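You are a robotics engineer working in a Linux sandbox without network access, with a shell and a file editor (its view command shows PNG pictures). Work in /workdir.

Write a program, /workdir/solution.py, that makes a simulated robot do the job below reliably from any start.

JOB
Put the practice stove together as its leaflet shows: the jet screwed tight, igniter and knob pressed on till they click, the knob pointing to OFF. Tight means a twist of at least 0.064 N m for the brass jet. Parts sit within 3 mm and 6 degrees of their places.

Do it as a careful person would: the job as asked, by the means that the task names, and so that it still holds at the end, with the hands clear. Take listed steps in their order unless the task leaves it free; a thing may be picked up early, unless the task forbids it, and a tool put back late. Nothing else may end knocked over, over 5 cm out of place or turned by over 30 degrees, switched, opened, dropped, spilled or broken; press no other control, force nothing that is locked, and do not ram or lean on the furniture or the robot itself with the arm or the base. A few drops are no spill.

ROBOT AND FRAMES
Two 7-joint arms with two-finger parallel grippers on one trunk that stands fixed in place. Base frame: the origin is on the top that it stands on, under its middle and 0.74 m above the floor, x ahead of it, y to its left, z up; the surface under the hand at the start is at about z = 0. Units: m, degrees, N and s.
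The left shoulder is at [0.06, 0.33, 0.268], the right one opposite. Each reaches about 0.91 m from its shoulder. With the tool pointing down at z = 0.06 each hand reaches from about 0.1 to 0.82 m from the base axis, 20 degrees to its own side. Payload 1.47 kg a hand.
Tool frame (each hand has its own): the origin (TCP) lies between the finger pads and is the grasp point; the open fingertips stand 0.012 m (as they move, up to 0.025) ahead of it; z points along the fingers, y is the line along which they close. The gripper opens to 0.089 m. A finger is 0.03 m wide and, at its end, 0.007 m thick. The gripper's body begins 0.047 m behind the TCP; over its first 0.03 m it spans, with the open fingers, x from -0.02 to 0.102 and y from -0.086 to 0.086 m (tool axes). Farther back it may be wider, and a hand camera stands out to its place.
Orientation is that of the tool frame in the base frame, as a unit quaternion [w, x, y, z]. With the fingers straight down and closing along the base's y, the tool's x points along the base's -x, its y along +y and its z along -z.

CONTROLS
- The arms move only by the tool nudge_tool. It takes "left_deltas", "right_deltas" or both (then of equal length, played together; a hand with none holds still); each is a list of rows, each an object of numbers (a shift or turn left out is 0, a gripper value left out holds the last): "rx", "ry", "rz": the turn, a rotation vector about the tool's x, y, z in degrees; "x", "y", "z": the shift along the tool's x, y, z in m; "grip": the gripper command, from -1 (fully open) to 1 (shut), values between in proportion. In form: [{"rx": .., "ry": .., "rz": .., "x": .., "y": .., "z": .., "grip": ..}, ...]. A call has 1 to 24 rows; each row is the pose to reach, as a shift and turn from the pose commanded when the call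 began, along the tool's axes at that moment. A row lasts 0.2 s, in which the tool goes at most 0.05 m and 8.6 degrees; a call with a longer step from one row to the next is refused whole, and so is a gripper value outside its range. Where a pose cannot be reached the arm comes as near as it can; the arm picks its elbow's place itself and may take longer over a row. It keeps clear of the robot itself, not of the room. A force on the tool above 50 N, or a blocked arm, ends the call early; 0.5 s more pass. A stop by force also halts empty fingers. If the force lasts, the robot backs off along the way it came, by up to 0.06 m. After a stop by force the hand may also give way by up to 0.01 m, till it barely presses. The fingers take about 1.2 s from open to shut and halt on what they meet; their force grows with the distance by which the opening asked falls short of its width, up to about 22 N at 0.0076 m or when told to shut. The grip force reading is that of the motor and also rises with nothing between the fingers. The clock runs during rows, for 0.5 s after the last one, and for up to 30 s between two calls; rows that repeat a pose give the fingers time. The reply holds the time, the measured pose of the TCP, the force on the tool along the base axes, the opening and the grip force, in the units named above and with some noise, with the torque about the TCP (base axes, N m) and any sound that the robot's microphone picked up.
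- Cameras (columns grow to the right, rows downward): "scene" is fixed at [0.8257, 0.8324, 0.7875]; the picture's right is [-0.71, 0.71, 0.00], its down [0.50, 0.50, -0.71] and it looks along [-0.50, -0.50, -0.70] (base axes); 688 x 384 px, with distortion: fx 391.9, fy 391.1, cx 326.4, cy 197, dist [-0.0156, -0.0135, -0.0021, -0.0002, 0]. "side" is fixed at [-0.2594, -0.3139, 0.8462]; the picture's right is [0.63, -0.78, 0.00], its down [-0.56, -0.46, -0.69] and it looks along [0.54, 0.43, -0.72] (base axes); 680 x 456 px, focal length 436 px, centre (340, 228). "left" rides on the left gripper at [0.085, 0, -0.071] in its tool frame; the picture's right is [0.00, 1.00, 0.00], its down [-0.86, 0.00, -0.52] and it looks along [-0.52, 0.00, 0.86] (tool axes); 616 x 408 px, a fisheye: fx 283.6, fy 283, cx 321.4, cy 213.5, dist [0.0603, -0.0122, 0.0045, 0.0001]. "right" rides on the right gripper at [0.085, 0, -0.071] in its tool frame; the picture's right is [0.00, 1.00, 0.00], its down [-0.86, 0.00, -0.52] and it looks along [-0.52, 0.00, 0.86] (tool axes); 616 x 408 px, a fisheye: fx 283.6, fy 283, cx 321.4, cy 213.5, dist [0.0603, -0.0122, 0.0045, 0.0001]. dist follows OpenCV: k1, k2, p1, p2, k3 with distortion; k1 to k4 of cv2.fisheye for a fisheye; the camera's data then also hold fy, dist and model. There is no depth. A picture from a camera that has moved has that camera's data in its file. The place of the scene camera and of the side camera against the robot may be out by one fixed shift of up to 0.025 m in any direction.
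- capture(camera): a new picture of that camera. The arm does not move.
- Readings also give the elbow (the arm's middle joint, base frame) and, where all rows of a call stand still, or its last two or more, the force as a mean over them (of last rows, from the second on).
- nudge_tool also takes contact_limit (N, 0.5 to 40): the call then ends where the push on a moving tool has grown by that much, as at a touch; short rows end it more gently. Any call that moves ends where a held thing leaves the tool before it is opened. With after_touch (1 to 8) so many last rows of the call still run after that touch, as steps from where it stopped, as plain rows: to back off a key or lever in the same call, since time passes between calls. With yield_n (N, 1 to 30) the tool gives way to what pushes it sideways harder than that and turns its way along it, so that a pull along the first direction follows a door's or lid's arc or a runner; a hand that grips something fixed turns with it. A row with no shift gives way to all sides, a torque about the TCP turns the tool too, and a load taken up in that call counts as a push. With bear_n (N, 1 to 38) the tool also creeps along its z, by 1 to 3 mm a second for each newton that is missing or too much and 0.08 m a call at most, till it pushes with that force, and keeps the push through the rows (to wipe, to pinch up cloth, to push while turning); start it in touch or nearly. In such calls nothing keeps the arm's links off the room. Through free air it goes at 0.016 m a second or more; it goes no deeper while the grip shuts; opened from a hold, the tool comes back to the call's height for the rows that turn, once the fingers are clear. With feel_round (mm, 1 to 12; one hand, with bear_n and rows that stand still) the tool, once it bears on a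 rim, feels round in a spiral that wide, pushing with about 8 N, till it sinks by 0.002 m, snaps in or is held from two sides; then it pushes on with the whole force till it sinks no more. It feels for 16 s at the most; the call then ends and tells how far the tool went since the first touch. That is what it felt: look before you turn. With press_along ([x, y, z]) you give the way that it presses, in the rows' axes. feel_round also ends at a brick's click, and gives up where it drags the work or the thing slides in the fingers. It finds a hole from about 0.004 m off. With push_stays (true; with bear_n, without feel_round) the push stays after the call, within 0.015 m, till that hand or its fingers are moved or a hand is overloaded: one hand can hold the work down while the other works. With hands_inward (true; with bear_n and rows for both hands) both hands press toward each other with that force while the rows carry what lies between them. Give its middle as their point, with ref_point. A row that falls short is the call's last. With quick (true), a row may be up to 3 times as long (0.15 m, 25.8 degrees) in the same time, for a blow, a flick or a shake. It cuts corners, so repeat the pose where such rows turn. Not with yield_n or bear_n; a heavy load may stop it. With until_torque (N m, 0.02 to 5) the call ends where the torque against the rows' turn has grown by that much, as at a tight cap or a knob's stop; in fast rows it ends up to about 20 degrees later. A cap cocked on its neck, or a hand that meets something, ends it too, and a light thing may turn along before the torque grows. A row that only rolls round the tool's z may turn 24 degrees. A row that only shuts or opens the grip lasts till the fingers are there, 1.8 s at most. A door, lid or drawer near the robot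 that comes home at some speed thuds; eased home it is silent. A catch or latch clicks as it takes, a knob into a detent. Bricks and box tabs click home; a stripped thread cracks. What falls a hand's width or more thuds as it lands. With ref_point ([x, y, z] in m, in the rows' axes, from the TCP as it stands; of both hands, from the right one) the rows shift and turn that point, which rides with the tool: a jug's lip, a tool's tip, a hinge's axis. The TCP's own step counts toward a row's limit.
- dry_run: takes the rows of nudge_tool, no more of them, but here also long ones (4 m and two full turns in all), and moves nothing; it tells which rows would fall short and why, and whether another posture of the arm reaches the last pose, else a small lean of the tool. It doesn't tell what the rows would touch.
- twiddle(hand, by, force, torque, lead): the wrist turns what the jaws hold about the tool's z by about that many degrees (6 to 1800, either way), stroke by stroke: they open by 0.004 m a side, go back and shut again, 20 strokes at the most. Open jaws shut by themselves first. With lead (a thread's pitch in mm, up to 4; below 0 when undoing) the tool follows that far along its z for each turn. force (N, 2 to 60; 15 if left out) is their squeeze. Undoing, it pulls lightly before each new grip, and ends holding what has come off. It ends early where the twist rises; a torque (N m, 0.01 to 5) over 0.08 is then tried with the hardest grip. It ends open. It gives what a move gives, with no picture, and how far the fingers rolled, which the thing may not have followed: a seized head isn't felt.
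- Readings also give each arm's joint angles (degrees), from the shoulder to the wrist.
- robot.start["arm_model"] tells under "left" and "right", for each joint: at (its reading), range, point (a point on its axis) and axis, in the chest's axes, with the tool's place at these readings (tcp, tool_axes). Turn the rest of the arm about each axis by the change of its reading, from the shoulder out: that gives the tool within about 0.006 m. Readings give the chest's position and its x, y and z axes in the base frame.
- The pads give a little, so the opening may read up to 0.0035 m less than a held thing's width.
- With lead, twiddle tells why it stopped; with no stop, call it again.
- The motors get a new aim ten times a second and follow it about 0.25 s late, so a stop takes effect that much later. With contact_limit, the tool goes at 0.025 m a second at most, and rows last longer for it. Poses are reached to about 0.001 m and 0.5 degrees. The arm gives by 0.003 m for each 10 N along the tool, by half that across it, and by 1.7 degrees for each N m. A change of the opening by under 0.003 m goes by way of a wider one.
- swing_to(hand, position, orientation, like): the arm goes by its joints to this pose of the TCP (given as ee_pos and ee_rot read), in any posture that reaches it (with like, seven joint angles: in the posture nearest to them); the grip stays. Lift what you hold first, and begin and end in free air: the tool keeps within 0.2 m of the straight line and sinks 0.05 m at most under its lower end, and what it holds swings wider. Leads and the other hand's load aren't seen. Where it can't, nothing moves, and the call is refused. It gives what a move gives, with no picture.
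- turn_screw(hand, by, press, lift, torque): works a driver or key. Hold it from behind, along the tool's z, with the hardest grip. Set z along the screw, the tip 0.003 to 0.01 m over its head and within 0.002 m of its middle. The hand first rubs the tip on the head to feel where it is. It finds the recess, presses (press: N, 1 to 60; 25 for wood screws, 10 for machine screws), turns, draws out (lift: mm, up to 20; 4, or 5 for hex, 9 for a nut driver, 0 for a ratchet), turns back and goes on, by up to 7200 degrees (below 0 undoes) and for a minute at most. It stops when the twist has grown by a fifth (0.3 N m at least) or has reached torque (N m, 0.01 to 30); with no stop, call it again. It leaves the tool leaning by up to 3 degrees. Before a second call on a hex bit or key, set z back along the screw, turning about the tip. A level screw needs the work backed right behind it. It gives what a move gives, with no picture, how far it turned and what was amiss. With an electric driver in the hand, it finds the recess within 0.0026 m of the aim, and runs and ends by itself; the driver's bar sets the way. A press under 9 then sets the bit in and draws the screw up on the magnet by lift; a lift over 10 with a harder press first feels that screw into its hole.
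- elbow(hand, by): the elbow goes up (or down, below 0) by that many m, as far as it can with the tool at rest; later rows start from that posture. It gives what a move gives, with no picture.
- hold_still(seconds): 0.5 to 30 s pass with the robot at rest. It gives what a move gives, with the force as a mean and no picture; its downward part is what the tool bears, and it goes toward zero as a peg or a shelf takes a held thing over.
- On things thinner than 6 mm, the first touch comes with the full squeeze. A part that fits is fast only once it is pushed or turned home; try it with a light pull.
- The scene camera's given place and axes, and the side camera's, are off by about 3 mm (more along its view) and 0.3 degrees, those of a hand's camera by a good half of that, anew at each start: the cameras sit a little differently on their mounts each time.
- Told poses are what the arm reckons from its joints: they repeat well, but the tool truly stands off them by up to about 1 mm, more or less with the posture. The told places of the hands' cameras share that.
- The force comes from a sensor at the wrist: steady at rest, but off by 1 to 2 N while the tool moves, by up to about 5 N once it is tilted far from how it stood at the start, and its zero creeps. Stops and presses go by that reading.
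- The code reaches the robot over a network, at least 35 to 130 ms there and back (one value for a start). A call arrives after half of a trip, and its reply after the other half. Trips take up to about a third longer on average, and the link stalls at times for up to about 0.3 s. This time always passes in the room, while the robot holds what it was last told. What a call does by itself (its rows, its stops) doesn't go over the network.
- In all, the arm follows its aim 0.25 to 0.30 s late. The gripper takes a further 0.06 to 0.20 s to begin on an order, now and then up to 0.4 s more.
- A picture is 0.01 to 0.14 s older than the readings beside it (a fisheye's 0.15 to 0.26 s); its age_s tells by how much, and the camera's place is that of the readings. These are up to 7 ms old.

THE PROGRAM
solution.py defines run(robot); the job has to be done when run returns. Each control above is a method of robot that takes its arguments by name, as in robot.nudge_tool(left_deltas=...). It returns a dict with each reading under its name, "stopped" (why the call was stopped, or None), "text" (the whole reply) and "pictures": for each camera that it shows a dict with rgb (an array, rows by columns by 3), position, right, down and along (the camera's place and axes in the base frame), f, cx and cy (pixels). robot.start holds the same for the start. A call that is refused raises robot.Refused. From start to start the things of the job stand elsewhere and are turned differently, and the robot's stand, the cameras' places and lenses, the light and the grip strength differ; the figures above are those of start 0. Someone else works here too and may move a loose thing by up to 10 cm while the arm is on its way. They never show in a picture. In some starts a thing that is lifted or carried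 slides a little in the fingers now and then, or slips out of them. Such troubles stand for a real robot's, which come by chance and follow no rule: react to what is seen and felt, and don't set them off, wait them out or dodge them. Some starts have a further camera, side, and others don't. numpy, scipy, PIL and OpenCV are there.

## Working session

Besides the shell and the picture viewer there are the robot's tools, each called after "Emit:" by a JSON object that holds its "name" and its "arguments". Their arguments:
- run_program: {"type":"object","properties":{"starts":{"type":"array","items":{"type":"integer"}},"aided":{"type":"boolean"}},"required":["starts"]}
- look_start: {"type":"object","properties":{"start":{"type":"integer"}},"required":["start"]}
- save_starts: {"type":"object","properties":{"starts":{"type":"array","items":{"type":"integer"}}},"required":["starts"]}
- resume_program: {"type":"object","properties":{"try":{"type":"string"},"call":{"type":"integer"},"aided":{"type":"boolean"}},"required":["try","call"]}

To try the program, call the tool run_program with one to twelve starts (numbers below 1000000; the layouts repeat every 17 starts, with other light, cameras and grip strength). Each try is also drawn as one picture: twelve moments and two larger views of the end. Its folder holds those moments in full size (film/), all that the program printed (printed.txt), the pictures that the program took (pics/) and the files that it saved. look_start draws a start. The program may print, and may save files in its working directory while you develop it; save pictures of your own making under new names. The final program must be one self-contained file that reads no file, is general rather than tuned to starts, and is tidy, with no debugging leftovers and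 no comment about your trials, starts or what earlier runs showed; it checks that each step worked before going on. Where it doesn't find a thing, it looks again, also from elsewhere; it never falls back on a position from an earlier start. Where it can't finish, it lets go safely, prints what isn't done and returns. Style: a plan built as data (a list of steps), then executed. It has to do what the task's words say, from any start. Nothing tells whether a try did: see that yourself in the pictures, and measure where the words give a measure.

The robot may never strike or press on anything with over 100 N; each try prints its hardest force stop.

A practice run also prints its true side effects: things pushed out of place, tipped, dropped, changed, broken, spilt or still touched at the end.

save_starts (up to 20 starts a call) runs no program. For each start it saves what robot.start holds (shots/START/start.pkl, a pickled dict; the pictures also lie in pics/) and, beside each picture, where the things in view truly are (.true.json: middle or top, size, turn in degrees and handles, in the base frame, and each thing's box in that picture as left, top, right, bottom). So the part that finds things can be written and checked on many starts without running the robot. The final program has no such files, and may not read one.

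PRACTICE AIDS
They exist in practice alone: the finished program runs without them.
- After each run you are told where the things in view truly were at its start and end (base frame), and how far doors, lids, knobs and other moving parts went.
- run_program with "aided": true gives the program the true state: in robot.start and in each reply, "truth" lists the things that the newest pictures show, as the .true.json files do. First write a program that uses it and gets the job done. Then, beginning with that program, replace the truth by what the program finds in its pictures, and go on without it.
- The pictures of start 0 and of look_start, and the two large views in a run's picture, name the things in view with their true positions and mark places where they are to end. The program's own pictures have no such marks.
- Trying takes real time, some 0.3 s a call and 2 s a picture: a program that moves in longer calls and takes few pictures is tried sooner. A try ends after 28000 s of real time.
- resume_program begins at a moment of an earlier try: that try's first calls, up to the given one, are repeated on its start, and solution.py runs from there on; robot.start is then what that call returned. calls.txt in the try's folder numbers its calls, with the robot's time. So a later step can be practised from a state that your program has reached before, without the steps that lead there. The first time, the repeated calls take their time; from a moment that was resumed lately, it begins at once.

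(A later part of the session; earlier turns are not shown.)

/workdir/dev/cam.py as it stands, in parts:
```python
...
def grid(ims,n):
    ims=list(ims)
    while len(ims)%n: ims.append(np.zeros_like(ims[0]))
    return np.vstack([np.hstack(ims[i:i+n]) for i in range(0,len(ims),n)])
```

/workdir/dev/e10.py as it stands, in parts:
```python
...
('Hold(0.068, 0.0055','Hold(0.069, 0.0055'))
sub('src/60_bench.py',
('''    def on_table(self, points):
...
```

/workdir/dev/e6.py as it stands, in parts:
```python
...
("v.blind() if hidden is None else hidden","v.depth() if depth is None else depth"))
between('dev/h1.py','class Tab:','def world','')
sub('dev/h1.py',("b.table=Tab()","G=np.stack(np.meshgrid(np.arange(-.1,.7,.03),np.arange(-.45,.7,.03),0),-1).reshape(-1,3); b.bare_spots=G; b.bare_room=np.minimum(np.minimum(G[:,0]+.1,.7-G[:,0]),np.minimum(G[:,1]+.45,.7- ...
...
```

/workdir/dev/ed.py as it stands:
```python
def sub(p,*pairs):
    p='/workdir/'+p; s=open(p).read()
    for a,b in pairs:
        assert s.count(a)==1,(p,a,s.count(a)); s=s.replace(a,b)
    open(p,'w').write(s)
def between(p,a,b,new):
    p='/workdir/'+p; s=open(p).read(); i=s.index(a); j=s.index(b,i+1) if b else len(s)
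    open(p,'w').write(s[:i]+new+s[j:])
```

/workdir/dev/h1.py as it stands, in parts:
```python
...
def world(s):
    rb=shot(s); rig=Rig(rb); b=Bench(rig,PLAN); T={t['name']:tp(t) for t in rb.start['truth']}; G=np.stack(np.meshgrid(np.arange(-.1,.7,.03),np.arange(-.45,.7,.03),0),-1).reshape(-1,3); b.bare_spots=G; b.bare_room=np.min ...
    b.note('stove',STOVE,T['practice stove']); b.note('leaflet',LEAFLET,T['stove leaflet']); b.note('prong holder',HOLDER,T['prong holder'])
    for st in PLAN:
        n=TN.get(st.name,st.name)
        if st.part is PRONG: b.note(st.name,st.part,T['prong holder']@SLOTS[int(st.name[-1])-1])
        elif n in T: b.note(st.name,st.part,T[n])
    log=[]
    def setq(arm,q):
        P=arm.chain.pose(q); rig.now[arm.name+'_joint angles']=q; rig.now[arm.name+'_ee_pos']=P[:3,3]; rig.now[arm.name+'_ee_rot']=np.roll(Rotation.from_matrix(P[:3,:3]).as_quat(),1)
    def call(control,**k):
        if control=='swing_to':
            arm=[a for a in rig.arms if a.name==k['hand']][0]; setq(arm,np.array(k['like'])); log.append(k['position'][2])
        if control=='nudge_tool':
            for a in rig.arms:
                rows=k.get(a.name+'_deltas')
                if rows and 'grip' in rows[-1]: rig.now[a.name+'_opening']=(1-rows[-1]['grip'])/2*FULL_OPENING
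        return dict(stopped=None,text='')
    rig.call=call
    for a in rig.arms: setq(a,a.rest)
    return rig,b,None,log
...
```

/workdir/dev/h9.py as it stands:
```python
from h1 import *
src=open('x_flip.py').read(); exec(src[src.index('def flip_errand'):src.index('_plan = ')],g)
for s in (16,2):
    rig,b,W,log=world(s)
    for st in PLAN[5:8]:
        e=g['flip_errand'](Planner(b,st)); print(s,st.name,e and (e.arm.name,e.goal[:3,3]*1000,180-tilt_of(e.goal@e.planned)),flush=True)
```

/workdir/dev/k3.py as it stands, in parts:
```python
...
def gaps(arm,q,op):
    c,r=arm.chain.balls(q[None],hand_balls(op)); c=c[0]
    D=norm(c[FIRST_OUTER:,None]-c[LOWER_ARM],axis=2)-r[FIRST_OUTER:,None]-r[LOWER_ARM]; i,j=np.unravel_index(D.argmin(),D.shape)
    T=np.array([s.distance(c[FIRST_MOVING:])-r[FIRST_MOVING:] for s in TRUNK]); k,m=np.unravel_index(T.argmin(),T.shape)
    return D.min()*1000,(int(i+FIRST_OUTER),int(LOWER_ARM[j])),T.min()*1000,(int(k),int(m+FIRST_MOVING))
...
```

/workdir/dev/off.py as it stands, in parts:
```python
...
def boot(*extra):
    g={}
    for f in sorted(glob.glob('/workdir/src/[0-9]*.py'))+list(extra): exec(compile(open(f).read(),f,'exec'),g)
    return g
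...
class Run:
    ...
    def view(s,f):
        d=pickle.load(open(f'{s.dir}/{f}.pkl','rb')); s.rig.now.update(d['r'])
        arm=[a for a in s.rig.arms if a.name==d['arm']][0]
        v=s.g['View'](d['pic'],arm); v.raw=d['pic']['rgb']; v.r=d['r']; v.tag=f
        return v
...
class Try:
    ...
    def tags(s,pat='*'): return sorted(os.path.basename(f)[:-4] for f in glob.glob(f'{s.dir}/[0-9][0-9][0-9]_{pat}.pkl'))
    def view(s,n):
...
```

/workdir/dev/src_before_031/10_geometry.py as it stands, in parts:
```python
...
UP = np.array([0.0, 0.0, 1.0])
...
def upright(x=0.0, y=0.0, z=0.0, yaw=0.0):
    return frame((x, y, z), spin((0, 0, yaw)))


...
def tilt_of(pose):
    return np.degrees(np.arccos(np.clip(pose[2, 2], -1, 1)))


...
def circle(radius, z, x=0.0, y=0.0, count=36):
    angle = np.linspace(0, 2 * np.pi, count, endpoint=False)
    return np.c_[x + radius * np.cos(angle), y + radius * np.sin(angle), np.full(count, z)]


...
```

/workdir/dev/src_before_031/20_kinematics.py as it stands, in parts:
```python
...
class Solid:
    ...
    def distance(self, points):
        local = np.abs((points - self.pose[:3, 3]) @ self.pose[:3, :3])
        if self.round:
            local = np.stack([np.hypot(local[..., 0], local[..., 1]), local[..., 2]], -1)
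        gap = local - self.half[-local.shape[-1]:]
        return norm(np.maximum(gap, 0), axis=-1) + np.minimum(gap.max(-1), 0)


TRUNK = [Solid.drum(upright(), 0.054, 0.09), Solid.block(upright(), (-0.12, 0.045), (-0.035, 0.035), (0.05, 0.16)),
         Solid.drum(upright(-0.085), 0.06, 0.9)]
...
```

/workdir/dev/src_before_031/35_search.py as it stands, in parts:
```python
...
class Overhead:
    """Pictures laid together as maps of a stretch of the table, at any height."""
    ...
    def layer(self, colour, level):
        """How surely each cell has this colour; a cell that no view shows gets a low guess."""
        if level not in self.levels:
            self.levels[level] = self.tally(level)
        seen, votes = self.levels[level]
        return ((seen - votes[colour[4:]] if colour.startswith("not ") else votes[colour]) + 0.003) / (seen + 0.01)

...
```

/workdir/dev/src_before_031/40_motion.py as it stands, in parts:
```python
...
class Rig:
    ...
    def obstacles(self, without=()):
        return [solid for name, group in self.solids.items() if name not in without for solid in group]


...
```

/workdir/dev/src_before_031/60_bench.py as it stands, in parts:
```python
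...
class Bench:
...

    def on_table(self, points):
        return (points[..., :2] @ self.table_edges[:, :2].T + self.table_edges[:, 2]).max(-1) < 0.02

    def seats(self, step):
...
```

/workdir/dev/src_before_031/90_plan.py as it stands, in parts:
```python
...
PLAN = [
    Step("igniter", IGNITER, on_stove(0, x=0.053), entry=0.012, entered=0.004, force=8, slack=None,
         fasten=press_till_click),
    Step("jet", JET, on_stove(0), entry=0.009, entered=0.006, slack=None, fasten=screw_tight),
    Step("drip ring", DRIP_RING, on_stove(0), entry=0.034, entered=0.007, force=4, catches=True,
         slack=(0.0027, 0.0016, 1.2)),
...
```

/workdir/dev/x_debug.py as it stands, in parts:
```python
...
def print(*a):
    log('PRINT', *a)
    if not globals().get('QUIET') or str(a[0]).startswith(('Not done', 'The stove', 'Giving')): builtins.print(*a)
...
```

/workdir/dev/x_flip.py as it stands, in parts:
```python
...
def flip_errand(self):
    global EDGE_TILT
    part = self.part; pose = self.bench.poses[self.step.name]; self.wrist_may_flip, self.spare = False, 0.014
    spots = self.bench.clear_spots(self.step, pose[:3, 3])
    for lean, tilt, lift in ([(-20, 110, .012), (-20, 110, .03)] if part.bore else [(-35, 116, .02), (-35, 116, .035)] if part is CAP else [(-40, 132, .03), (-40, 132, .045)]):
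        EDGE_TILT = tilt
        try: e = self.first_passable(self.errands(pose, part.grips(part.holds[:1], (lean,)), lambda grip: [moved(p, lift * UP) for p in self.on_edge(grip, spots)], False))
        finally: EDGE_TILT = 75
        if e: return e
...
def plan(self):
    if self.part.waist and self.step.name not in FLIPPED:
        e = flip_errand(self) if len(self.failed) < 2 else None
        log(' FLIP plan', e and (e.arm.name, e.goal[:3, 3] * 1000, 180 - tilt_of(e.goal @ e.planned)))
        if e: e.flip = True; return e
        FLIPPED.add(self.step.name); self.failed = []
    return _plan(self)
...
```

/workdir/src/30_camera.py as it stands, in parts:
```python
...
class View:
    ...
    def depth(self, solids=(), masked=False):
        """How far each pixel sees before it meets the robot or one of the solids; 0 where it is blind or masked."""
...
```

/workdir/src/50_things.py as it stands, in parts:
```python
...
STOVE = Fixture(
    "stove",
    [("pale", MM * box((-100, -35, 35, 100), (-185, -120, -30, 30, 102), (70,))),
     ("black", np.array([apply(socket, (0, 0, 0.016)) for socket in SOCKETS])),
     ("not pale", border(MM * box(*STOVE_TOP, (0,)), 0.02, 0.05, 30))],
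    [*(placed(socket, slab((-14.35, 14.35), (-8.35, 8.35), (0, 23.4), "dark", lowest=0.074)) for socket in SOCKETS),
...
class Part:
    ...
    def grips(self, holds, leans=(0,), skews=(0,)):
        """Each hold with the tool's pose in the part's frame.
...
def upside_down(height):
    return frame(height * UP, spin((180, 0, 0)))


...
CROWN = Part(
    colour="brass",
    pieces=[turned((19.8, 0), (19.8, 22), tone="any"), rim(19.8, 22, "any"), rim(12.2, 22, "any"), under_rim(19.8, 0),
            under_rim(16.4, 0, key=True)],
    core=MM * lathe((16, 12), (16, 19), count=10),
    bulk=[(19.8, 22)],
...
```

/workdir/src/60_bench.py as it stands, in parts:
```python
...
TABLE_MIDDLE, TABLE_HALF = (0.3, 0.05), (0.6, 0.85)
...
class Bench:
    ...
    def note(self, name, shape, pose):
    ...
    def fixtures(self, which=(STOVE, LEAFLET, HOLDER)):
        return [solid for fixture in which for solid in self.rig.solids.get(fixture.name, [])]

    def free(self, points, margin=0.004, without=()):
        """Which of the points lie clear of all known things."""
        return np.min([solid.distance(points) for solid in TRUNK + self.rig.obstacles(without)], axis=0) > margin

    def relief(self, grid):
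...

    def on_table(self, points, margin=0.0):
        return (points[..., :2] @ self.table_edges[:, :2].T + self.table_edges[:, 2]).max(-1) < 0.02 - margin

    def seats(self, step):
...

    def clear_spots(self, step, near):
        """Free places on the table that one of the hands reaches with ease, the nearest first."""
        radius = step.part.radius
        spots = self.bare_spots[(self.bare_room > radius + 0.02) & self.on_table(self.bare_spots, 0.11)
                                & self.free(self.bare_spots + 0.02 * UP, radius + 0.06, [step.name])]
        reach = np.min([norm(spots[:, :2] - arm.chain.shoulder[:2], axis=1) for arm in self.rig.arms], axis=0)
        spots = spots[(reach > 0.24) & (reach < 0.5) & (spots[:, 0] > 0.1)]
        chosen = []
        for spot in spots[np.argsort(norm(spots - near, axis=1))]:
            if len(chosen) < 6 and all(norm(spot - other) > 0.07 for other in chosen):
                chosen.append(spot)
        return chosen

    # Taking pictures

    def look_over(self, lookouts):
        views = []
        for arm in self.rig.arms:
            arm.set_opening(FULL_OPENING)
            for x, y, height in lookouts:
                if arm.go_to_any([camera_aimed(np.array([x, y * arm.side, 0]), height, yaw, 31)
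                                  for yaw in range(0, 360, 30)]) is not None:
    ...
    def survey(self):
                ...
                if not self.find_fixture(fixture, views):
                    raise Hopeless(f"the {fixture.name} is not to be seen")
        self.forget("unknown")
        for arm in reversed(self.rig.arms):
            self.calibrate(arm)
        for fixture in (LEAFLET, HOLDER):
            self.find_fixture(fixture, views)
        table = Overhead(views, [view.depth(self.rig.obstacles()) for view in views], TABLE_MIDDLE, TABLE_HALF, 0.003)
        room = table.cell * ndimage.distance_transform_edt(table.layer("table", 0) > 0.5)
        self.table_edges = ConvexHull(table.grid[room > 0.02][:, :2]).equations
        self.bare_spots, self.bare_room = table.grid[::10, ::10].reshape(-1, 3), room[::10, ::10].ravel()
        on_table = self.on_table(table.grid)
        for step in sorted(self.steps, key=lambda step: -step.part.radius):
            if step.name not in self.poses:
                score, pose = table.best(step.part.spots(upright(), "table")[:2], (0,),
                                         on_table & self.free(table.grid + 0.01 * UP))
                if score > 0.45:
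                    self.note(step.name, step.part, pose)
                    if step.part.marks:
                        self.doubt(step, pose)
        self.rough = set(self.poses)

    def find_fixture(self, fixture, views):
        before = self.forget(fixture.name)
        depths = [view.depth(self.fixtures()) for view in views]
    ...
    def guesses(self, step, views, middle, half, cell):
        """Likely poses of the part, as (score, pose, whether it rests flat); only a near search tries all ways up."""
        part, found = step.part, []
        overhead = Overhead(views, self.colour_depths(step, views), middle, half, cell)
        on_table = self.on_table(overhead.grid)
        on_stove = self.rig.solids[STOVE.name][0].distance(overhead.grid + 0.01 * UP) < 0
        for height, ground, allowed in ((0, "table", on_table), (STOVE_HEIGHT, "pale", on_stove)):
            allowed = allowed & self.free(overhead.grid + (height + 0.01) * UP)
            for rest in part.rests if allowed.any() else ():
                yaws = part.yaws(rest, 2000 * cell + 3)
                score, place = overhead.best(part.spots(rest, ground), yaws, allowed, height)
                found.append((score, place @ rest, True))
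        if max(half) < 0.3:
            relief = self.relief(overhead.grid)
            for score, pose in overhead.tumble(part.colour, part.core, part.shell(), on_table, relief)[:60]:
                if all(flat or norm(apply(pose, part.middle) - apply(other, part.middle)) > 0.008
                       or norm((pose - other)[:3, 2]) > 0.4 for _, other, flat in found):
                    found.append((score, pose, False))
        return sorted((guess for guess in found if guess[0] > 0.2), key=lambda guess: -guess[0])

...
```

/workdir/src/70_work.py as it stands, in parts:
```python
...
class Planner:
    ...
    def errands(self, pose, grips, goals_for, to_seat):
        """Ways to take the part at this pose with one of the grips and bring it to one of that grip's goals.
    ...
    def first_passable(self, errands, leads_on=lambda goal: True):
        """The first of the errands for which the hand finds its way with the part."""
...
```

```bash
cd /workdir/dev; cat > v5.py <<'EOF'
from off import *
g=boot(); globals().update(g); np.set_printoptions(precision=0,suppress=True,linewidth=200)
for run in ('031_start84','031_start85','031_start86','031_start87','031_start88','031_start89','028_start76','028_start77','028_start78','028_start79','028_start80','028_start81','028_start82','028_start83'):
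    t=Try(g,run); t.view(18); b=t.bench; P=b.bare_spots[b.bare_room>0.01]
    print(run,P.min(0)[:2]*1000,P.max(0)[:2]*1000,[len(b.clear_spots(s,np.array([.3,0,0]))) for s in PLAN[:9]])
EOF
python3 v5.py
python3 - <<'EOF'
from ed import *
sub('dev/h1.py',("    b.note('stove',STOVE","    b.table_edges=ConvexHull([(-.08,-.55),(.72,-.55),(.72,.72),(-.08,.72)]).equations\n    b.note('stove',STOVE"))
EOF
OMP_NUM_THREADS=1 timeout 500 python3 h9.py
```

```text
031_start84 [ -30. -590.] [720. 610.] [3, 3, 0, 0, 0, 0, 1, 1, 0]
031_start85 [ -30. -410.] [720. 790.] [6, 6, 0, 4, 5, 4, 6, 6, 3]
031_start86 [-150. -500.] [600. 700.] [3, 5, 0, 1, 1, 1, 1, 1, 0]
031_start87 [ -60. -500.] [720. 700.] [6, 6, 1, 3, 4, 4, 6, 6, 3]
031_start88 [ -30. -500.] [720. 700.] [5, 6, 0, 0, 2, 2, 5, 5, 0]
031_start89 [ -30. -500.] [720. 700.] [6, 6, 0, 2, 3, 2, 6, 6, 2]
028_start76 [ -90. -560.] [660. 640.] [1, 3, 0, 0, 0, 0, 2, 1, 0]
028_start77 [ -30. -500.] [720. 700.] [6, 6, 0, 2, 4, 2, 6, 6, 2]
028_start78 [ -30. -590.] [720. 610.] [5, 6, 0, 0, 1, 1, 3, 3, 0]
028_start79 [ -30. -410.] [720. 790.] [6, 6, 4, 6, 6, 6, 6, 6, 6]
028_start80 [ -30. -590.] [720. 610.] [6, 6, 0, 1, 3, 2, 5, 5, 1]
028_start81 [ -30. -500.] [720. 700.] [6, 6, 1, 1, 5, 2, 5, 5, 1]
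028_start82 [ -30. -590.] [720. 610.] [6, 6, 2, 5, 5, 5, 6, 6, 4]
028_start83 [ -60. -500.] [720. 700.] [6, 6, 0, 0, 2, 0, 3, 5, 0]
16 flame ring cover ('left', array([410., 600.,  80.]), np.float64(89.99999999999997))
16 crown None
16 crown cap None
2 flame ring cover ('left', array([410., 630.,  80.]), np.float64(89.99999999999999))
2 crown None
2 crown cap ('right', array([110., -90.,  62.]), np.float64(80.99999999999997))
```

```bash
cd /workdir/dev; grep -n "free(\|on_table" ../src/*.py; cat > e11.py <<'EOF'
from ed import *
sub('src/60_bench.py',
('''    def on_table(self, points, margin=0.0):
        return (points[..., :2] @ self.table_edges[:, :2].T + self.table_edges[:, 2]).max(-1) < 0.02 - margin
''','''    def on_table(self, points):
        return (points[..., :2] @ self.table_edges[:, :2].T + self.table_edges[:, 2]).max(-1) < 0.02
'''),
('''    def free(self, points, margin=0.004, without=()):
        """Which of the points lie clear of all known things."""
        return np.min([solid.distance(points) for solid in TRUNK + self.rig.obstacles(without)], axis=0) > margin
''','''    def gaps(self, points, without=()):
        """How far the spots just above these points lie from the nearest known thing."""
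        return np.min([solid.distance(points + 0.01 * UP) for solid in TRUNK + self.rig.obstacles(without)], axis=0)
'''),
('''        room = table.cell * ndimage.distance_transform_edt(table.layer("table", 0) > 0.5)
        self.table_edges = ConvexHull(table.grid[room > 0.02][:, :2]).equations
        self.bare_spots, self.bare_room = table.grid[::10, ::10].reshape(-1, 3), room[::10, ::10].ravel()
        on_table = self.on_table(table.grid)
''','''        bare = table.layer("table", 0) > 0.5
        self.table_edges = ConvexHull(table.grid[table.cell * ndimage.distance_transform_edt(bare) > 0.02, :2]).equations
        on_table = self.on_table(table.grid)
'''),
('on_table & self.free(table.grid + 0.01 * UP))','on_table & (self.gaps(table.grid) > 0.004))'),
('''        self.rough = set(self.poses)
''','''        self.rough = set(self.poses)
        room = table.cell * ndimage.distance_transform_edt(bare | (self.gaps(table.grid) < 0.015))
        self.bare_spots, self.bare_room = table.grid[::10, ::10].reshape(-1, 3), room[::10, ::10].ravel()
'''),
('allowed & self.free(overhead.grid + (height + 0.01) * UP)','allowed & (self.gaps(overhead.grid + height * UP) > 0.004)'))
between('src/60_bench.py','    def clear_spots','    # Taking pictures','''    def clear_spots(self, step, near):
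        """Free places on the table that one of the hands reaches with ease; roomy and near ones come first."""
        spots, chosen = self.bare_spots, []
        room = np.minimum(self.bare_room, self.gaps(spots, [step.name])) - step.part.radius
        reach = np.min([norm(spots[:, :2] - arm.chain.shoulder[:2], axis=1) for arm in self.rig.arms], axis=0)
        usable = (room > 0.025) & (reach > 0.24) & (reach < 0.52) & (spots[:, 0] > 0.1)
        cost = norm(spots - near, axis=1) + 15 * np.maximum(0, 0.06 - room)
        for spot in spots[usable][np.argsort(cost[usable])]:
            if len(chosen) < 6 and all(norm(spot - other) > 0.07 for other in chosen):
                chosen.append(spot)
        return chosen

''')
EOF
python3 e11.py; grep -n "free(" ../src/*.py; cat > v6.py <<'EOF'
# replays the survey's table map from recorded views and draws the clear spots
from off import *
import cv2
g=boot(); globals().update(g); np.set_printoptions(precision=0,suppress=True,linewidth=200)
ims=[]
for run in sys.argv[1:]:
    t=Try(g,run); V=[t.view(x) for x in t.tags('survey_look_over')]; t.view(18); b=t.bench
    table=Overhead(V,[v.depth(b.fixtures()) for v in V],TABLE_MIDDLE,TABLE_HALF,0.003); bare=table.layer('table',0)>0.5
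    room=table.cell*ndimage.distance_transform_edt(bare|(b.gaps(table.grid)<0.015))
    b.bare_spots,b.bare_room=table.grid[::10,::10].reshape(-1,3),room[::10,::10].ravel()
    print(run,[len(b.clear_spots(s,np.array([.3,0,0]))) for s in PLAN[:9]])
    im=np.dstack([(room>0)*120,bare*200,np.clip(room*2000,0,255)]).astype(np.uint8)
    for p in b.clear_spots(PLAN[4],b.poses['flame ring'][:3,3]):
        i,j=((p-table.grid[0,0])[:2]/table.cell).astype(int); cv2.circle(im,(int(j),int(i)),15,(255,255,255),2)
    ims.append(im[::-1,::-1])
cv2.imwrite('../v/a.png',np.vstack([np.hstack(ims[k:k+3]) for k in range(0,len(ims),3)]))
EOF
OMP_NUM_THREADS=1 python3 v6.py 031_start84 031_start86 031_start88 028_start76 028_start78 028_start83
```

```text
../src/60_bench.py:49:    def free(self, points, margin=0.004, without=()):
../src/60_bench.py:58:    def on_table(self, points, margin=0.0):
../src/60_bench.py:74:        spots = self.bare_spots[(self.bare_room > radius + 0.02) & self.on_table(self.bare_spots, 0.11)
../src/60_bench.py:75:                                & self.free(self.bare_spots + 0.02 * UP, radius + 0.06, [step.name])]
../src/60_bench.py:134:        on_table = self.on_table(table.grid)
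../src/60_bench.py:138:                                         on_table & self.free(table.grid + 0.01 * UP))
../src/60_bench.py:267:        on_table = self.on_table(overhead.grid)
../src/60_bench.py:269:        for height, ground, allowed in ((0, "table", on_table), (STOVE_HEIGHT, "pale", on_stove)):
../src/60_bench.py:270:            allowed = allowed & self.free(overhead.grid + (height + 0.01) * UP)
../src/60_bench.py:277:            for score, pose in overhead.tumble(part.colour, part.core, part.shell(), on_table, relief)[:60]:
031_start84 [6, 6, 6, 6, 6, 6, 6, 6, 5]
031_start86 [6, 6, 6, 6, 6, 6, 6, 6, 6]
031_start88 [6, 6, 5, 6, 6, 6, 6, 6, 5]
028_start76 [6, 6, 4, 5, 6, 6, 6, 6, 4]
028_start78 [6, 6, 5, 6, 6, 6, 6, 6, 5]
028_start83 [6, 6, 5, 6, 6, 6, 6, 6, 6]
```

View /workdir/v/a.png

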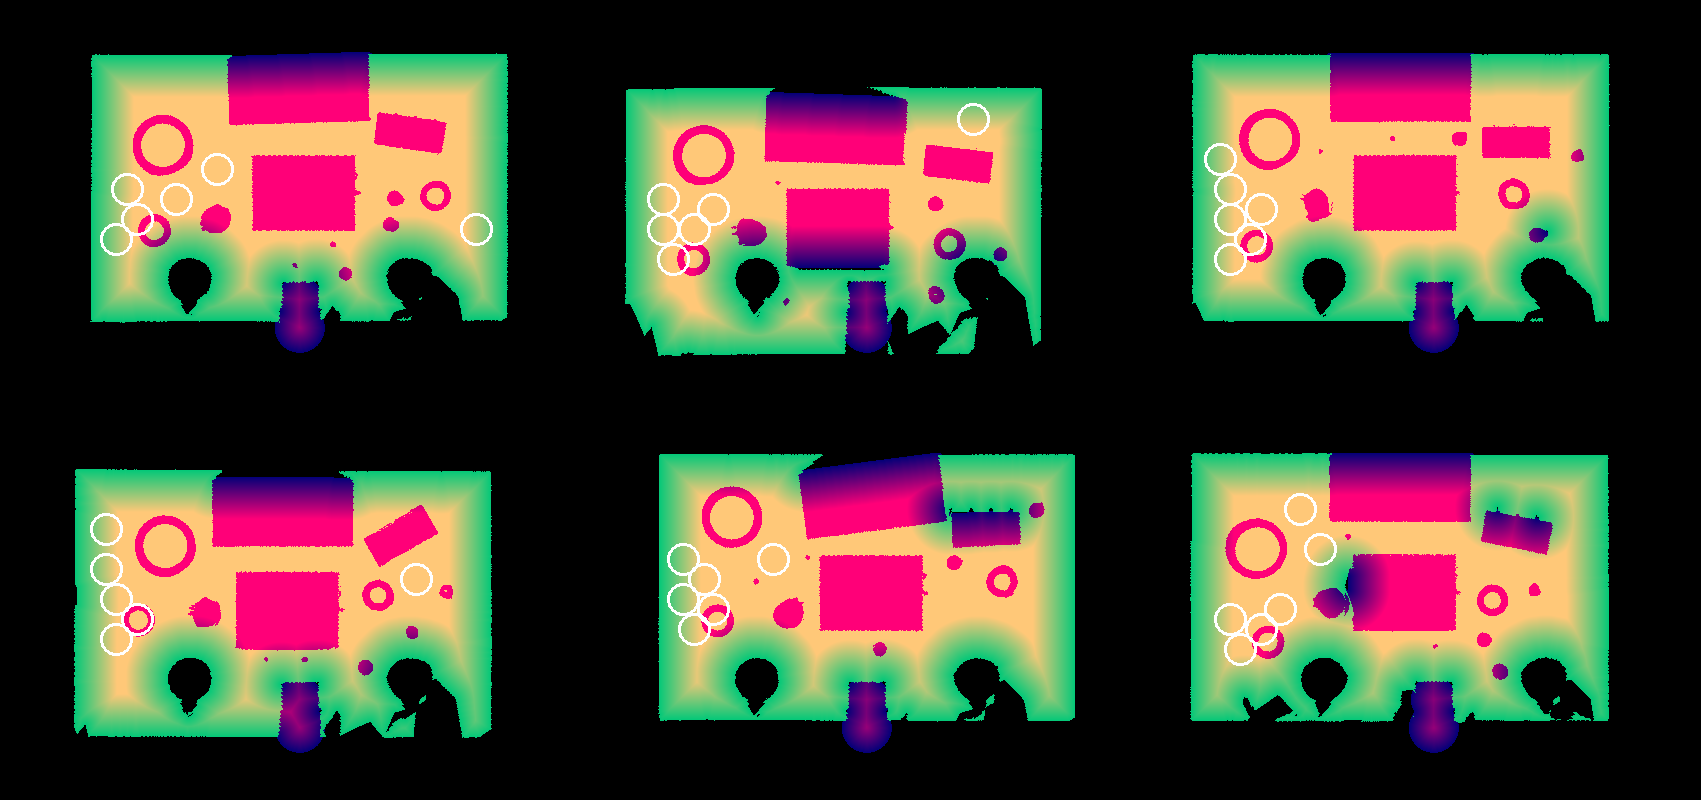

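```bash
cd /workdir/dev; cat > e12.py <<'EOF'
from ed import *
between('src/60_bench.py','    def clear_spots','    # Taking pictures','''    def clear_spots(self, step, near):
        """For each hand a few free places on the table that it reaches with ease; roomy and near ones are preferred."""
        spots, chosen = self.bare_spots, []
        room = np.minimum(self.bare_room, self.gaps(spots, [step.name])) - step.part.radius
        cost = norm(spots - near, axis=1) + 15 * np.maximum(0, 0.06 - room)
        for arm in self.rig.arms:
            reach, enough = norm(spots[:, :2] - arm.chain.shoulder[:2], axis=1), len(chosen) + 4
            usable = (room > 0.025) & (reach > 0.24) & (reach < 0.52) & (spots[:, 0] > 0.1)
            for spot in spots[usable][np.argsort(cost[usable])]:
                if len(chosen) < enough and all(norm(spot - other) > 0.07 for other in chosen):
                    chosen.append(spot)
        return chosen

''')
sub('dev/x_flip.py',
('''    for lean, tilt, lift in (''','''    if part is CROWN and tilt_of(pose) > 60:
        ledges = [upright(*spot, yaw) @ upside_down(0.024) for spot in self.bench.ledges(self.step) for yaw in range(0, 360, 30)]
        return self.first_passable(self.errands(pose, part.grips([replace(part.side_holds[0], tips=0.004)]), lambda _: ledges, False))
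    for lean, tilt, lift in ('''),
('[(-40, 132, .03), (-40, 132, .045)]','[(-40, 90, 0)]'),
('if e: e.flip = True; return e','if e: e.flip = self.part is not CROWN or tilt_of(e.goal) > 170; return e'))
EOF
python3 e12.py; OMP_NUM_THREADS=1 timeout 500 python3 h9.py; ./build.sh dev/x_debug.py dev/x_flip.py
```

```text
16 flame ring cover ('left', array([380., 240.,  80.]), np.float64(89.99999999999997))
16 crown ('left', array([380., 240.,  21.]), np.float64(49.99999999999997))
16 crown cap None
2 flame ring cover ('left', array([200., 570.,  80.]), np.float64(89.99999999999999))
2 crown ('right', array([ 560., -300.,   21.]), np.float64(49.99999999999997))
2 crown cap ('right', array([ 410., -390.,   62.]), np.float64(81.00000000000001))
```

Emit:
{"name": "run_program", "arguments": {"starts": [85,89], "aided": true}}

```text
start 85: the program ran to its end; ended at 762 s after 505 calls; force stops 0; side effects: none; picture: runs/032_start85/film.png
truly, at the start (base frame, m): drip ring middle [0.55, 0.65, 0.007], turned -21.0 degrees; burner cup middle [0.24, 0.412, 0.018], turned -177.0 degrees; brass flame ring middle [0.29, 0.647, 0.009], turned 143.0 degrees; flame ring cover middle [0.119, -0.126, 0.006], turned -128.0 degrees; brass crown middle [0.229, -0.073, 0.011], turned -16.0 degrees; crown cap middle [0.268, -0.251, 0.007], turned 71.0 degrees; pan prong middle [0.384, -0.058, 0.044], turned -178.0 degrees; pan prong middle [0.385, -0.108, 0.044], turned -178.0 degrees; pan prong middle [0.387, -0.158, 0.044], turned -178.0 degrees; pan prong middle [0.389, -0.208, 0.044], turned -178.0 degrees; brass jet middle [0.165, 0.201, 0.008], turned -98.0 degrees; spark igniter middle [0.221, 0.5, 0.017], turned 177.0 degrees; stove knob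 middle [0.115, 0.215, 0.014], turned 119.0 degrees; stove leaflet middle [0.577, 0.271, 0.133], turned -89.0 degrees; practice stove middle [0.32, 0.174, 0.047], turned -90.0 degrees; prong holder middle [0.38, -0.134, 0.018], turned -88.0 degrees
truly, at the end (base frame, m): drip ring middle [0.55, 0.65, 0.007], turned -21.0 degrees; burner cup middle [0.328, 0.229, 0.088], turned -90.0 degrees; brass flame ring middle [0.321, 0.23, 0.097], turned 25.0 degrees; flame ring cover middle [0.321, 0.23, 0.106], turned 102.0 degrees; brass crown middle [0.32, 0.23, 0.11], turned -164.0 degrees; crown cap middle [0.32, 0.23, 0.122], turned 169.0 degrees; pan prong middle [0.383, -0.058, 0.044], turned -178.0 degrees; pan prong middle [0.385, -0.108, 0.044], turned -178.0 degrees; pan prong middle [0.387, -0.158, 0.044], turned -178.0 degrees; pan prong middle [0.388, -0.208, 0.044], turned -178.0 degrees; brass jet middle [0.165, 0.201, 0.008], turned -98.0 degrees; spark igniter middle [0.221, 0.5, 0.017], turned 177.0 degrees; stove knob middle [0.115, 0.215, 0.014], turned 119.0 degrees; practice stove middle [0.32, 0.174, 0.047], turned -90.0 degrees; stove leaflet middle [0.577, 0.271, 0.133], turned -89.0 degrees
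Not done: igniter, jet, drip ring, pan prong 1, pan prong 2, pan prong 3, pan prong 4, knob

start 89: the program ran to its end; ended at 3092 s after 1989 calls; force stops 0; side effects: none; picture: runs/032_start89/film.png
truly, at the start (base frame, m): drip ring middle [0.488, 0.512, 0.007], turned 97.0 degrees; burner cup middle [0.306, 0.387, 0.018], turned -156.0 degrees; brass flame ring middle [0.169, 0.551, 0.009], turned 101.0 degrees; flame ring cover middle [0.297, -0.168, 0.006], turned 93.0 degrees; brass crown middle [0.227, -0.372, 0.011], turned 102.0 degrees; crown cap middle [0.147, 0.163, 0.007], turned -163.0 degrees; pan prong middle [0.55, -0.162, 0.044], turned 177.0 degrees; pan prong middle [0.547, -0.212, 0.044], turned 177.0 degrees; pan prong middle [0.544, -0.262, 0.044], turned 177.0 degrees; pan prong middle [0.541, -0.312, 0.044], turned 177.0 degrees; brass jet middle [0.138, 0.414, 0.008], turned -172.0 degrees; spark igniter middle [0.164, 0.271, 0.017], turned -160.0 degrees; stove knob middle [0.057, -0.126, 0.014], turned -40.0 degrees; practice stove middle [0.32, 0.075, 0.047], turned -90.0 degrees; stove leaflet middle [0.63, 0.104, 0.133], turned -91.0 degrees; prong holder middle [0.539, -0.237, 0.018], turned -93.0 degrees
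truly, at the end (base frame, m): drip ring middle [0.488, 0.512, 0.007], turned 97.0 degrees; burner cup middle [0.323, 0.304, 0.018], turned -156.0 degrees; brass flame ring middle [0.317, 0.131, 0.079], turned -25.0 degrees; flame ring cover middle [0.317, 0.131, 0.088], turned 155.0 degrees; brass crown middle [0.32, 0.13, 0.081], turned 45.0 degrees; crown cap middle [0.32, 0.13, 0.093], turned -4.0 degrees; pan prong middle [0.55, -0.162, 0.044], turned 177.0 degrees; pan prong middle [0.547, -0.212, 0.044], turned 177.0 degrees; pan prong middle [0.544, -0.262, 0.044], turned 177.0 degrees; pan prong middle [0.541, -0.312, 0.044], turned 177.0 degrees; brass jet middle [0.138, 0.414, 0.008], turned -172.0 degrees; spark igniter middle [0.164, 0.271, 0.017], turned -160.0 degrees; stove knob middle [0.057, -0.126, 0.014], turned -40.0 degrees
Not done: igniter, jet, drip ring, burner cup, flame ring, flame ring cover, crown, crown cap, pan prong 1, pan prong 2, pan prong 3, pan prong 4, knob
```

```bash
cd /workdir/runs; echo "######## 89"; sed -n '/===== burner cup/,/===== flame ring real/p' 032_start89/log.txt | grep -v -E "stove [01]" | sed -E 's/^\[([0-9]+) [0-9]+s\]/\1/; s/q \[.*\] lean/lean/; s/stopped in row ([0-9]+).*/stop \1/; s/np.float64//' | cut -c1-190 | head -50; echo "######## 85"; sed -n '/===== flame ring cover/,/===== pan prong 1/p' 032_start85/log.txt | grep -v -E "guesses|stove [01]" | sed -E 's/^\[([0-9]+) [0-9]+s\]/\1/; s/q \[.*\] lean/lean/; s/stopped in row ([0-9]+).*/stop \1/; s/np.float64//' | cut -c1-150
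```

```text
######## 89
64 ===== burner cup real 93
73   guesses 017 0.10 ['0.84t', '0.83t', '0.82t', '0.80t', '0.79t'] | truth-est [ 6.4 -4.9  4.6] tilt 0 vs 163.6
73  RECOGNISE 017_burner-cup_close_in 3 [312.9 394.   17.8] True 0.21/97 max 0.89 | truth-est [-1.   0.2  0.2] tilt 0 vs 0.0
73  plan left seat from [304.2 393.1   0. ] lean 0 w 28 reach 0 tool tilt 0 goal tilt 0
79  refine 020_burner-cup_pick False 0.15/453 | truth-est [ 16.  -82.8   0.2] tilt 0 vs 0.0
79 PRINT burner cup: it is not where it was
90   guesses 021 0.10 ['0.79t', '0.78t', '0.77t', '0.77t', '0.75t'] | truth-est [11.  -6.8  5.2] tilt 0 vs 162.4
90  RECOGNISE 021_burner-cup_close_in 3 [307.  386.8  17.8] False 0.23/82 max 0.42 [([0.323, 0.304, 0.018], 0)]
90   guesses 021 0.22 ['0.93t', '0.92t', '0.92t', '0.91t', '0.91t'] | truth-est [-127.  -259.6  -14.9] tilt 0 vs 123.1
99   guesses 024 0.10 ['0.77t', '0.76t', '0.75t', '0.74t', '0.73t'] | truth-est [ -97.  -202.4  -25.1] tilt 0 vs 94.7
99  RECOGNISE 024_burner-cup_close_in 3 [450.  563.6  32.9] False 0.24/298 max 0.29 [([0.323, 0.304, 0.018], 0)]
99   guesses 024 0.22 ['0.90t', '0.87t', '0.87t', '0.85t', '0.85t'] | truth-est [ -98.4 -174.9  -27.1] tilt 0 vs 87.8
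108   guesses 027 0.10 ['0.70t', '0.69t', '0.68t', '0.67t', '0.67t'] | truth-est [-162.9 -262.3  -21.4] tilt 0 vs 105.7
108  RECOGNISE 027_burner-cup_close_in 3 [421.4 478.9  45.1] False 0.29/415 max 0.34 [([0.323, 0.304, 0.018], 0)]
108   guesses 027 0.22 ['0.86t', '0.85t', '0.84t', '0.84t', '0.84t'] | truth-est [-218.6   11.7  -25.9] tilt 0 vs 92.7
156   guesses 030 0.60 ['1.00f', '0.61f'] | truth-est [  5.9 161.4 -69.8] tilt 0 vs 0.0
156   guesses 030 0.22 ['1.00f', '0.88t', '0.87t', '0.86t', '0.85t'] | truth-est [  4.2 159.4 -69.8] tilt 0 vs 0.0
156   guesses 030 0.22 ['0.89t', '0.89t', '0.89t', '0.88t', '0.87t'] | truth-est [-293.5  408.9  -17.7] tilt 0 vs 62.4
168   guesses 042 0.10 ['1.00f', '0.72t', '0.72t', '0.72t', '0.71t'] | truth-est [ 10.6 169.5 -69.8] tilt 0 vs 0.0
168  RECOGNISE 042_burner-cup_close_in 3 [317.1 142.6  87.8] False 0.23/1077 max 0.23 [([0.323, 0.304, 0.018], 0)]
168   guesses 042 0.22 ['1.00f', '0.91t', '0.87t', '0.82t', '0.82t'] | truth-est [  7.9 172.3 -69.8] tilt 0 vs 0.0
177   guesses 045 0.10 ['1.00f', '0.71t', '0.71t', '0.71t', '0.70t'] | truth-est [  5.5 202.3 -69.8] tilt 0 vs 0.0
177  RECOGNISE 045_burner-cup_close_in 3 [315.1 131.7  87.8] False 0.20/1106 max 0.28 [([0.323, 0.304, 0.018], 0)]
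177   guesses 045 0.22 ['1.00f', '0.89t', '0.87t', '0.83t', '0.82t'] | truth-est [ 12.8 174.3 -69.8] tilt 0 vs 0.0
185   guesses 048 0.10 ['1.00f', '0.72t', '0.72t', '0.71t', '0.71t'] | truth-est [ 20.8 171.1 -69.8] tilt 0 vs 0.0
185  RECOGNISE 048_burner-cup_close_in 3 [310.2 129.7  87.8] False 0.25/1045 max 0.27 [([0.323, 0.304, 0.018], 0)]
185   guesses 048 0.22 ['1.00f', '0.86t', '0.84t', '0.84t', '0.84t'] | truth-est [ 20.  172.5 -69.8] tilt 0 vs 0.0
194   guesses 051 0.10 ['1.00f', '0.72t', '0.72t', '0.72t', '0.70t'] | truth-est [ -4.7 170.  -69.8] tilt 0 vs 0.0
194  RECOGNISE 051_burner-cup_close_in 3 [318.8 144.6  87.8] False 0.21/1103 max 0.27 [([0.323, 0.304, 0.018], 0)]
194   guesses 051 0.22 ['1.00f', '0.89t', '0.88t', '0.87t', '0.87t'] | truth-est [  6.3 177.3 -69.8] tilt 0 vs 0.0
203   guesses 054 0.10 ['1.00f', '0.73t', '0.71t', '0.71t', '0.71t'] | truth-est [ 11.  172.3 -69.8] tilt 0 vs 0.0
203  RECOGNISE 054_burner-cup_close_in 3 [316.7 126.7  87.8] False 0.25/1079 max 0.26 [([0.323, 0.304, 0.018], 0)]
203   guesses 054 0.22 ['1.00f', '0.91t', '0.82t', '0.82t', '0.80t'] | truth-est [ 10.3 176.2 -69.8] tilt 0 vs 0.0
211   guesses 057 0.10 ['1.00f', '0.76t', '0.72t', '0.72t', '0.71t'] | truth-est [ -1.2 172.5 -69.8] tilt 0 vs 0.0
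211  RECOGNISE 057_burner-cup_close_in 3 [312.7 127.8  87.8] False 0.21/1078 max 0.36 [([0.323, 0.304, 0.018], 0)]
211   guesses 057 0.22 ['1.00f', '0.86t', '0.85t', '0.84t', '0.84t'] | truth-est [ -9.3 175.3 -69.8] tilt 0 vs 0.0
226   guesses 060 0.10 ['0.96t', '0.93t', '0.91t', '0.90t', '0.90t'] | truth-est [-272.   390.5  -22.7] tilt 0 vs 76.3
226  RECOGNISE 060_burner-cup_close_in 3 [ 616.5 -104.9   35.7] False 0.27/51 max 0.36 [([0.323, 0.304, 0.018], 0)]
226   guesses 060 0.22 ['0.96t', '0.93t', '0.90t', '0.89t', '0.88t'] | truth-est [-275.8  376.5  -12.5] tilt 0 vs 60.8
238   guesses 063 0.10 ['0.96t', '0.91t', '0.90t', '0.86t', '0.85t'] | truth-est [-269.4  395.   -21.3] tilt 0 vs 68.0
238  RECOGNISE 063_burner-cup_close_in 3 [598.8 -72.5  30.5] False 0.30/141 max 0.56 [([0.323, 0.304, 0.018], 0)]
238   guesses 063 0.22 ['0.96t', '0.90t', '0.88t', '0.87t', '0.86t'] | truth-est [-270.2  397.3  -24.2] tilt 0 vs 71.3
252   guesses 066 0.10 ['0.97t', '0.96t', '0.91t', '0.88t', '0.87t'] | truth-est [-269.6  393.8  -22.6] tilt 0 vs 71.9
252  RECOGNISE 066_burner-cup_close_in 3 [593.2 -93.3  42.2] False 0.26/50 max 0.50 [([0.323, 0.304, 0.018], 0)]
252   guesses 066 0.22 ['0.97t', '0.91t', '0.90t', '0.87t', '0.86t'] | truth-est [-270.5  396.1  -28.2] tilt 0 vs 77.2
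285   guesses 069 0.60 ['1.00f', '0.57f'] | truth-est [ 11.6 182.1 -69.8] tilt 0 vs 0.0
285   guesses 069 0.22 ['1.00f', '0.85t', '0.83t', '0.81t', '0.81t'] | truth-est [  8.3 176.9 -69.8] tilt 0 vs 0.0
285   guesses 069 0.22 ['0.95t', '0.92t', '0.92t', '0.92t', '0.90t'] | truth-est [-285.2  379.4  -23.3] tilt 0 vs 73.2
298   guesses 077 0.10 ['1.00f', '0.74t', '0.72t', '0.71t', '0.70t'] | truth-est [  8.4 178.2 -69.8] tilt 0 vs 0.0
298  RECOGNISE 077_burner-cup_close_in 3 [314.7 127.1  87.8] False 0.23/1093 max 0.23 [([0.323, 0.304, 0.018], 0)]
######## 85
177 ===== flame ring cover real 256
177  FLIP plan ('right', array([ 540. , -140. ,   79.5]), (89.99999999999997))
185  refine 037_flame-ring-cover_pick True 0.99/272 | truth-est [0.7 1.6 1.1] tilt 0 vs 0.0
185  FLIP plan ('right', array([ 540. , -140. ,   79.5]), (89.99999999999997))
190  refine 038_flame-ring-cover_pick True 0.79/255 | truth-est [1.5 1.8 1.1] tilt 0 vs 0.0
195  grip 039_flame-ring-cover_pick 0.63/251 max 0.96 open 24.1 moved [ 8.  -2.6 -3.5] [0.4 1.1 2.5] | truth-est [0.3 1.1 0.3] tilt 2 vs 1.2
206  grip 040_flame-ring-cover_bring 0.58/257 max 0.92 open 23.8 moved [2.  0.  1.6] [0.  0.1 0.8] | truth-est [ 1.  -1.3 -0.5] tilt 112 vs 111.5
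212     nudge_tool {'contact_limit': 4}  ['right hand out of reach, approached as far as the arm can: row 12 (row 12: the arm is stretched; short by 0
214     nudge_tool {}  ['right hand out of reach, approached as far as the arm can: row 1 (row 1: the arm is stretched; short by 0.005 ']
217     swing_to {}  ['heard: thud']
228  RECOGNISE 041_flame-ring-cover_close_in 3 [ 542.3 -143.9   30. ] False 0.95/646 max 0.95 [([0.485, -0.101, 0.006], 0)]
239   way up: 0 key 0.40 -> 0 key 0.40; other 0.00
239  RECOGNISE 044_flame-ring-cover_close_in 3 [ 483.5 -100.7    7.7] True 0.96/720 max 0.96 | truth-est [ 0.6 -0.1  0.4] tilt 0 vs 0.2
239  plan right seat from [ 484.4 -101.     0.8] lean 0 w 28 reach 34 tool tilt 0 goal tilt 0
245  refine 047_flame-ring-cover_pick True 0.90/303 | truth-est [ 0.5 -0.4  0.4] tilt 0 vs 0.2
250  grip 048_flame-ring-cover_pick 0.96/261 max 0.96 open 26.6 moved [-1.2 -0.4  0.7] [-0.3 -0.4  0.6] | truth-est [1.4 0.  0.4] tilt 0 vs 0.2
256  grip 049_flame-ring-cover_bring 0.89/237 max 0.90 open 26.6 moved [ 0.2 -0.4 -0. ] [ 0.  -0.1 -0.2] | truth-est [0.5 0.8 0.5] tilt 0 vs 0.6
260  insert True [ 0.3 -0.1  1. ]
269   way up: 0 key 0.40 -> 0 key 0.40; other 0.00
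269  SITS True 0.96/578 key 0.40 [0.8 0.2 0.5] tilt 0.2 yaw -0.0 | truth-est [1.  0.6 1.1] tilt 0 vs 0.0
269 ===== crown real 401
269  FLIP plan ('right', array([510. , -80. ,  20.8]), (49.99999999999997))
274  refine 052_crown_pick True 0.70/230 | truth-est [-0.3  1.5  0. ] tilt 0 vs 0.0
274  FLIP plan ('right', array([510. , -80. ,  20.8]), (49.99999999999997))
279  refine 053_crown_pick True 0.75/245 | truth-est [ 0.4  0.4 -0.5] tilt 0 vs 0.0
284  grip 054_crown_pick 0.78/209 max 0.78 open 38.9 moved [-0.1 -0.3  0.3] [-0.   0.2  0. ] | truth-est [-0.2 -0.  -0.8] tilt 0 vs 0.2
293  grip 055_crown_bring 0.75/213 max 0.75 open 38.9 moved [1.2 0.4 1.2] [-0.  -0.6  0. ] | truth-est [ 1.7 -0.7 -0.4] tilt 90 vs 89.9
297     nudge_tool {'contact_limit': 3} stop 9
311   way up: 90 key 0.81 -> 90 key 0.81; other 0.05
311  RECOGNISE 056_crown_close_in 3 [519.5 -85.5  20.8] True 0.85/506 max 0.85 | truth-est [ 1.2  0.2 -0.8] tilt 90 vs 90.0
311  FLIP plan None
311  plan right spot [407.6  57.2  70. ] from [510.2 -80.6  19.8] lean 90 w 40 reach 0 tool tilt 0 goal tilt 0
317  refine 059_crown_pick True 0.87/292 | truth-est [ 1.   0.1 -0.8] tilt 90 vs 90.0
322  grip 060_crown_pick 0.82/205 max 0.84 open 38.5 moved [-0.   0.  -0.2] [-0.   0.2 -0.1] | truth-est [ 0.   0.4 -0.7] tilt 90 vs 89.8
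330  grip 061_crown_bring 0.80/208 max 0.80 open 38.5 moved [0.9 0.2 1.9] [0.  0.  0.1] | truth-est [ 1.5 -0.6 -0.3] tilt 0 vs 0.4
334     nudge_tool {'contact_limit': 3} stop 9
350   way up: 1 key 0.40 -> 1 key 0.40; other 0.03
350  RECOGNISE 062_crown_close_in 3 [407.6  57.2  81. ] True 0.82/586 max 0.82 | truth-est [0.1 0.5 0.9] tilt 0 vs 0.6
350  plan left seat from [407.8  56.5  69.1] lean 0 w 40 reach 0 tool tilt 1 goal tilt 0
356  refine 065_crown_pick True 0.86/281 | truth-est [0.  0.3 0.9] tilt 0 vs 0.6
361  grip 066_crown_pick 0.83/212 max 0.84 open 38.9 moved [-0.2  0.7  0.3] [ 0.2 -0.4  0. ] | truth-est [0.4 0.  1.2] tilt 0 vs 0.2
366  grip 067_crown_bring 0.94/179 max 0.94 open 38.9 moved [ 0.3 -0.  -0.4] [-0.1  1.   0. ] | truth-est [0.6 0.1 0.2] tilt 1 vs 0.4
370     nudge_tool {'contact_limit': 3} stop 9
370  insert True [ 0.6 -0.3 -0.4]
379   way up: 1 key 0.40 -> 1 key 0.40; other 0.04
379  SITS True 0.83/431 key 0.40 [ 0.7 -0.4 -1.1] tilt 0.7 yaw 0.0 | truth-est [ 1.4 -0.9  0. ] tilt 0 vs 0.0
379 ===== crown cap real 575
379  FLIP plan ('right', array([ 480. , -320. ,   62.2]), (81.00000000000001))
385  refine 070_crown-cap_pick True 0.86/91 | truth-est [ 1.6 -0.4  0.5] tilt 0 vs 0.0
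385  FLIP plan ('right', array([ 480. , -320. ,   62.2]), (81.00000000000001))
390  refine 071_crown-cap_pick True 0.45/96 | truth-est [ 1.6 -0.4  0.5] tilt 0 vs 0.0
395  grip 072_crown-cap_pick 0.72/78 max 0.72 open 42.8 moved [-0.5  0.2 -0.9] [-0.3 -1.9  0.1] | truth-est [ 1.1 -0.9 -0.7] tilt 0 vs 1.9
404  grip 073_crown-cap_bring 0.70/79 max 0.76 open 42.8 moved [ 0.9 -0.   3. ] [ 0.  -1.4 -0. ] | truth-est [1.5 2.5 0.6] tilt 116 vs 112.8
426   way up: 1 key 0.40 -> 179 key 0.65; other 0.65
426  RECOGNISE 074_crown-cap_close_in 3 [ 482.9 -314.9   30. ] True 0.89/303 max 1.00 | truth-est [1.1 0.6 0.9] tilt 180 vs 179.5
426  plan left spot [240.  -50.   20.3] from [ 491.9 -284.6   12.6] lean 118 w 43 reach 0 tool tilt 63 goal tilt 75
437  refine 077_crown-cap_pick True 0.79/169 | truth-est [0.7 0.4 0.9] tilt 180 vs 179.5
442  grip 078_crown-cap_pick 0.94/138 max 0.95 open 42.5 moved [0.4 0.5 1.2] [-0.1  0.5 -0. ] | truth-est [0.6 0.4 1.1] tilt 180 vs 179.1
448  grip 079_crown-cap_bring 0.78/126 max 0.80 open 42.5 moved [0.1 0.1 1.5] [-0.  1.  0.] | truth-est [ 0.4 -1.3  1. ] tilt 75 vs 76.7
452     nudge_tool {'contact_limit': 3} stop 8
470   way up: 0 key 0.40 -> 0 key 0.40; other 0.01
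470  RECOGNISE 080_crown-cap_close_in 3 [240.  -43.7  22. ] True 1.00/216 max 1.00 | truth-est [0.7 0.8 0.5] tilt 0 vs 0.0
470  plan right seat from [240.3 -71.8  -0. ] lean 0 w 43 reach 0 tool tilt 0 goal tilt 0
476  refine 083_crown-cap_pick True 0.76/115 | truth-est [1.  0.5 0.5] tilt 0 vs 0.0
481  grip 084_crown-cap_pick 1.00/76 max 1.00 open 42.1 moved [ 0.1  0.2 -0.3] [-0.1  0.6 -0. ] | truth-est [ 0.2 -0.  -0.5] tilt 0 vs 0.6
490  grip 085_crown-cap_bring 0.86/77 max 0.86 open 42.1 moved [ 0.1 -0.5  0. ] [-0.1 -0.6  0. ] | truth-est [-0.2 -0.2 -0. ] tilt 0 vs 0.1
494     nudge_tool {'contact_limit': 3} stop 9
494  insert True [0.2 0.3 0.3]
502   way up: 1 key 0.40 -> 1 key 0.40; other 0.01
502  SITS True 0.47/167 key 0.40 [0.3 0.4 0. ] tilt 1.1 yaw 0.0 | truth-est [0.2 0.6 0.5] tilt 0 vs 0.0
502 ===== pan prong 1 real 749
```

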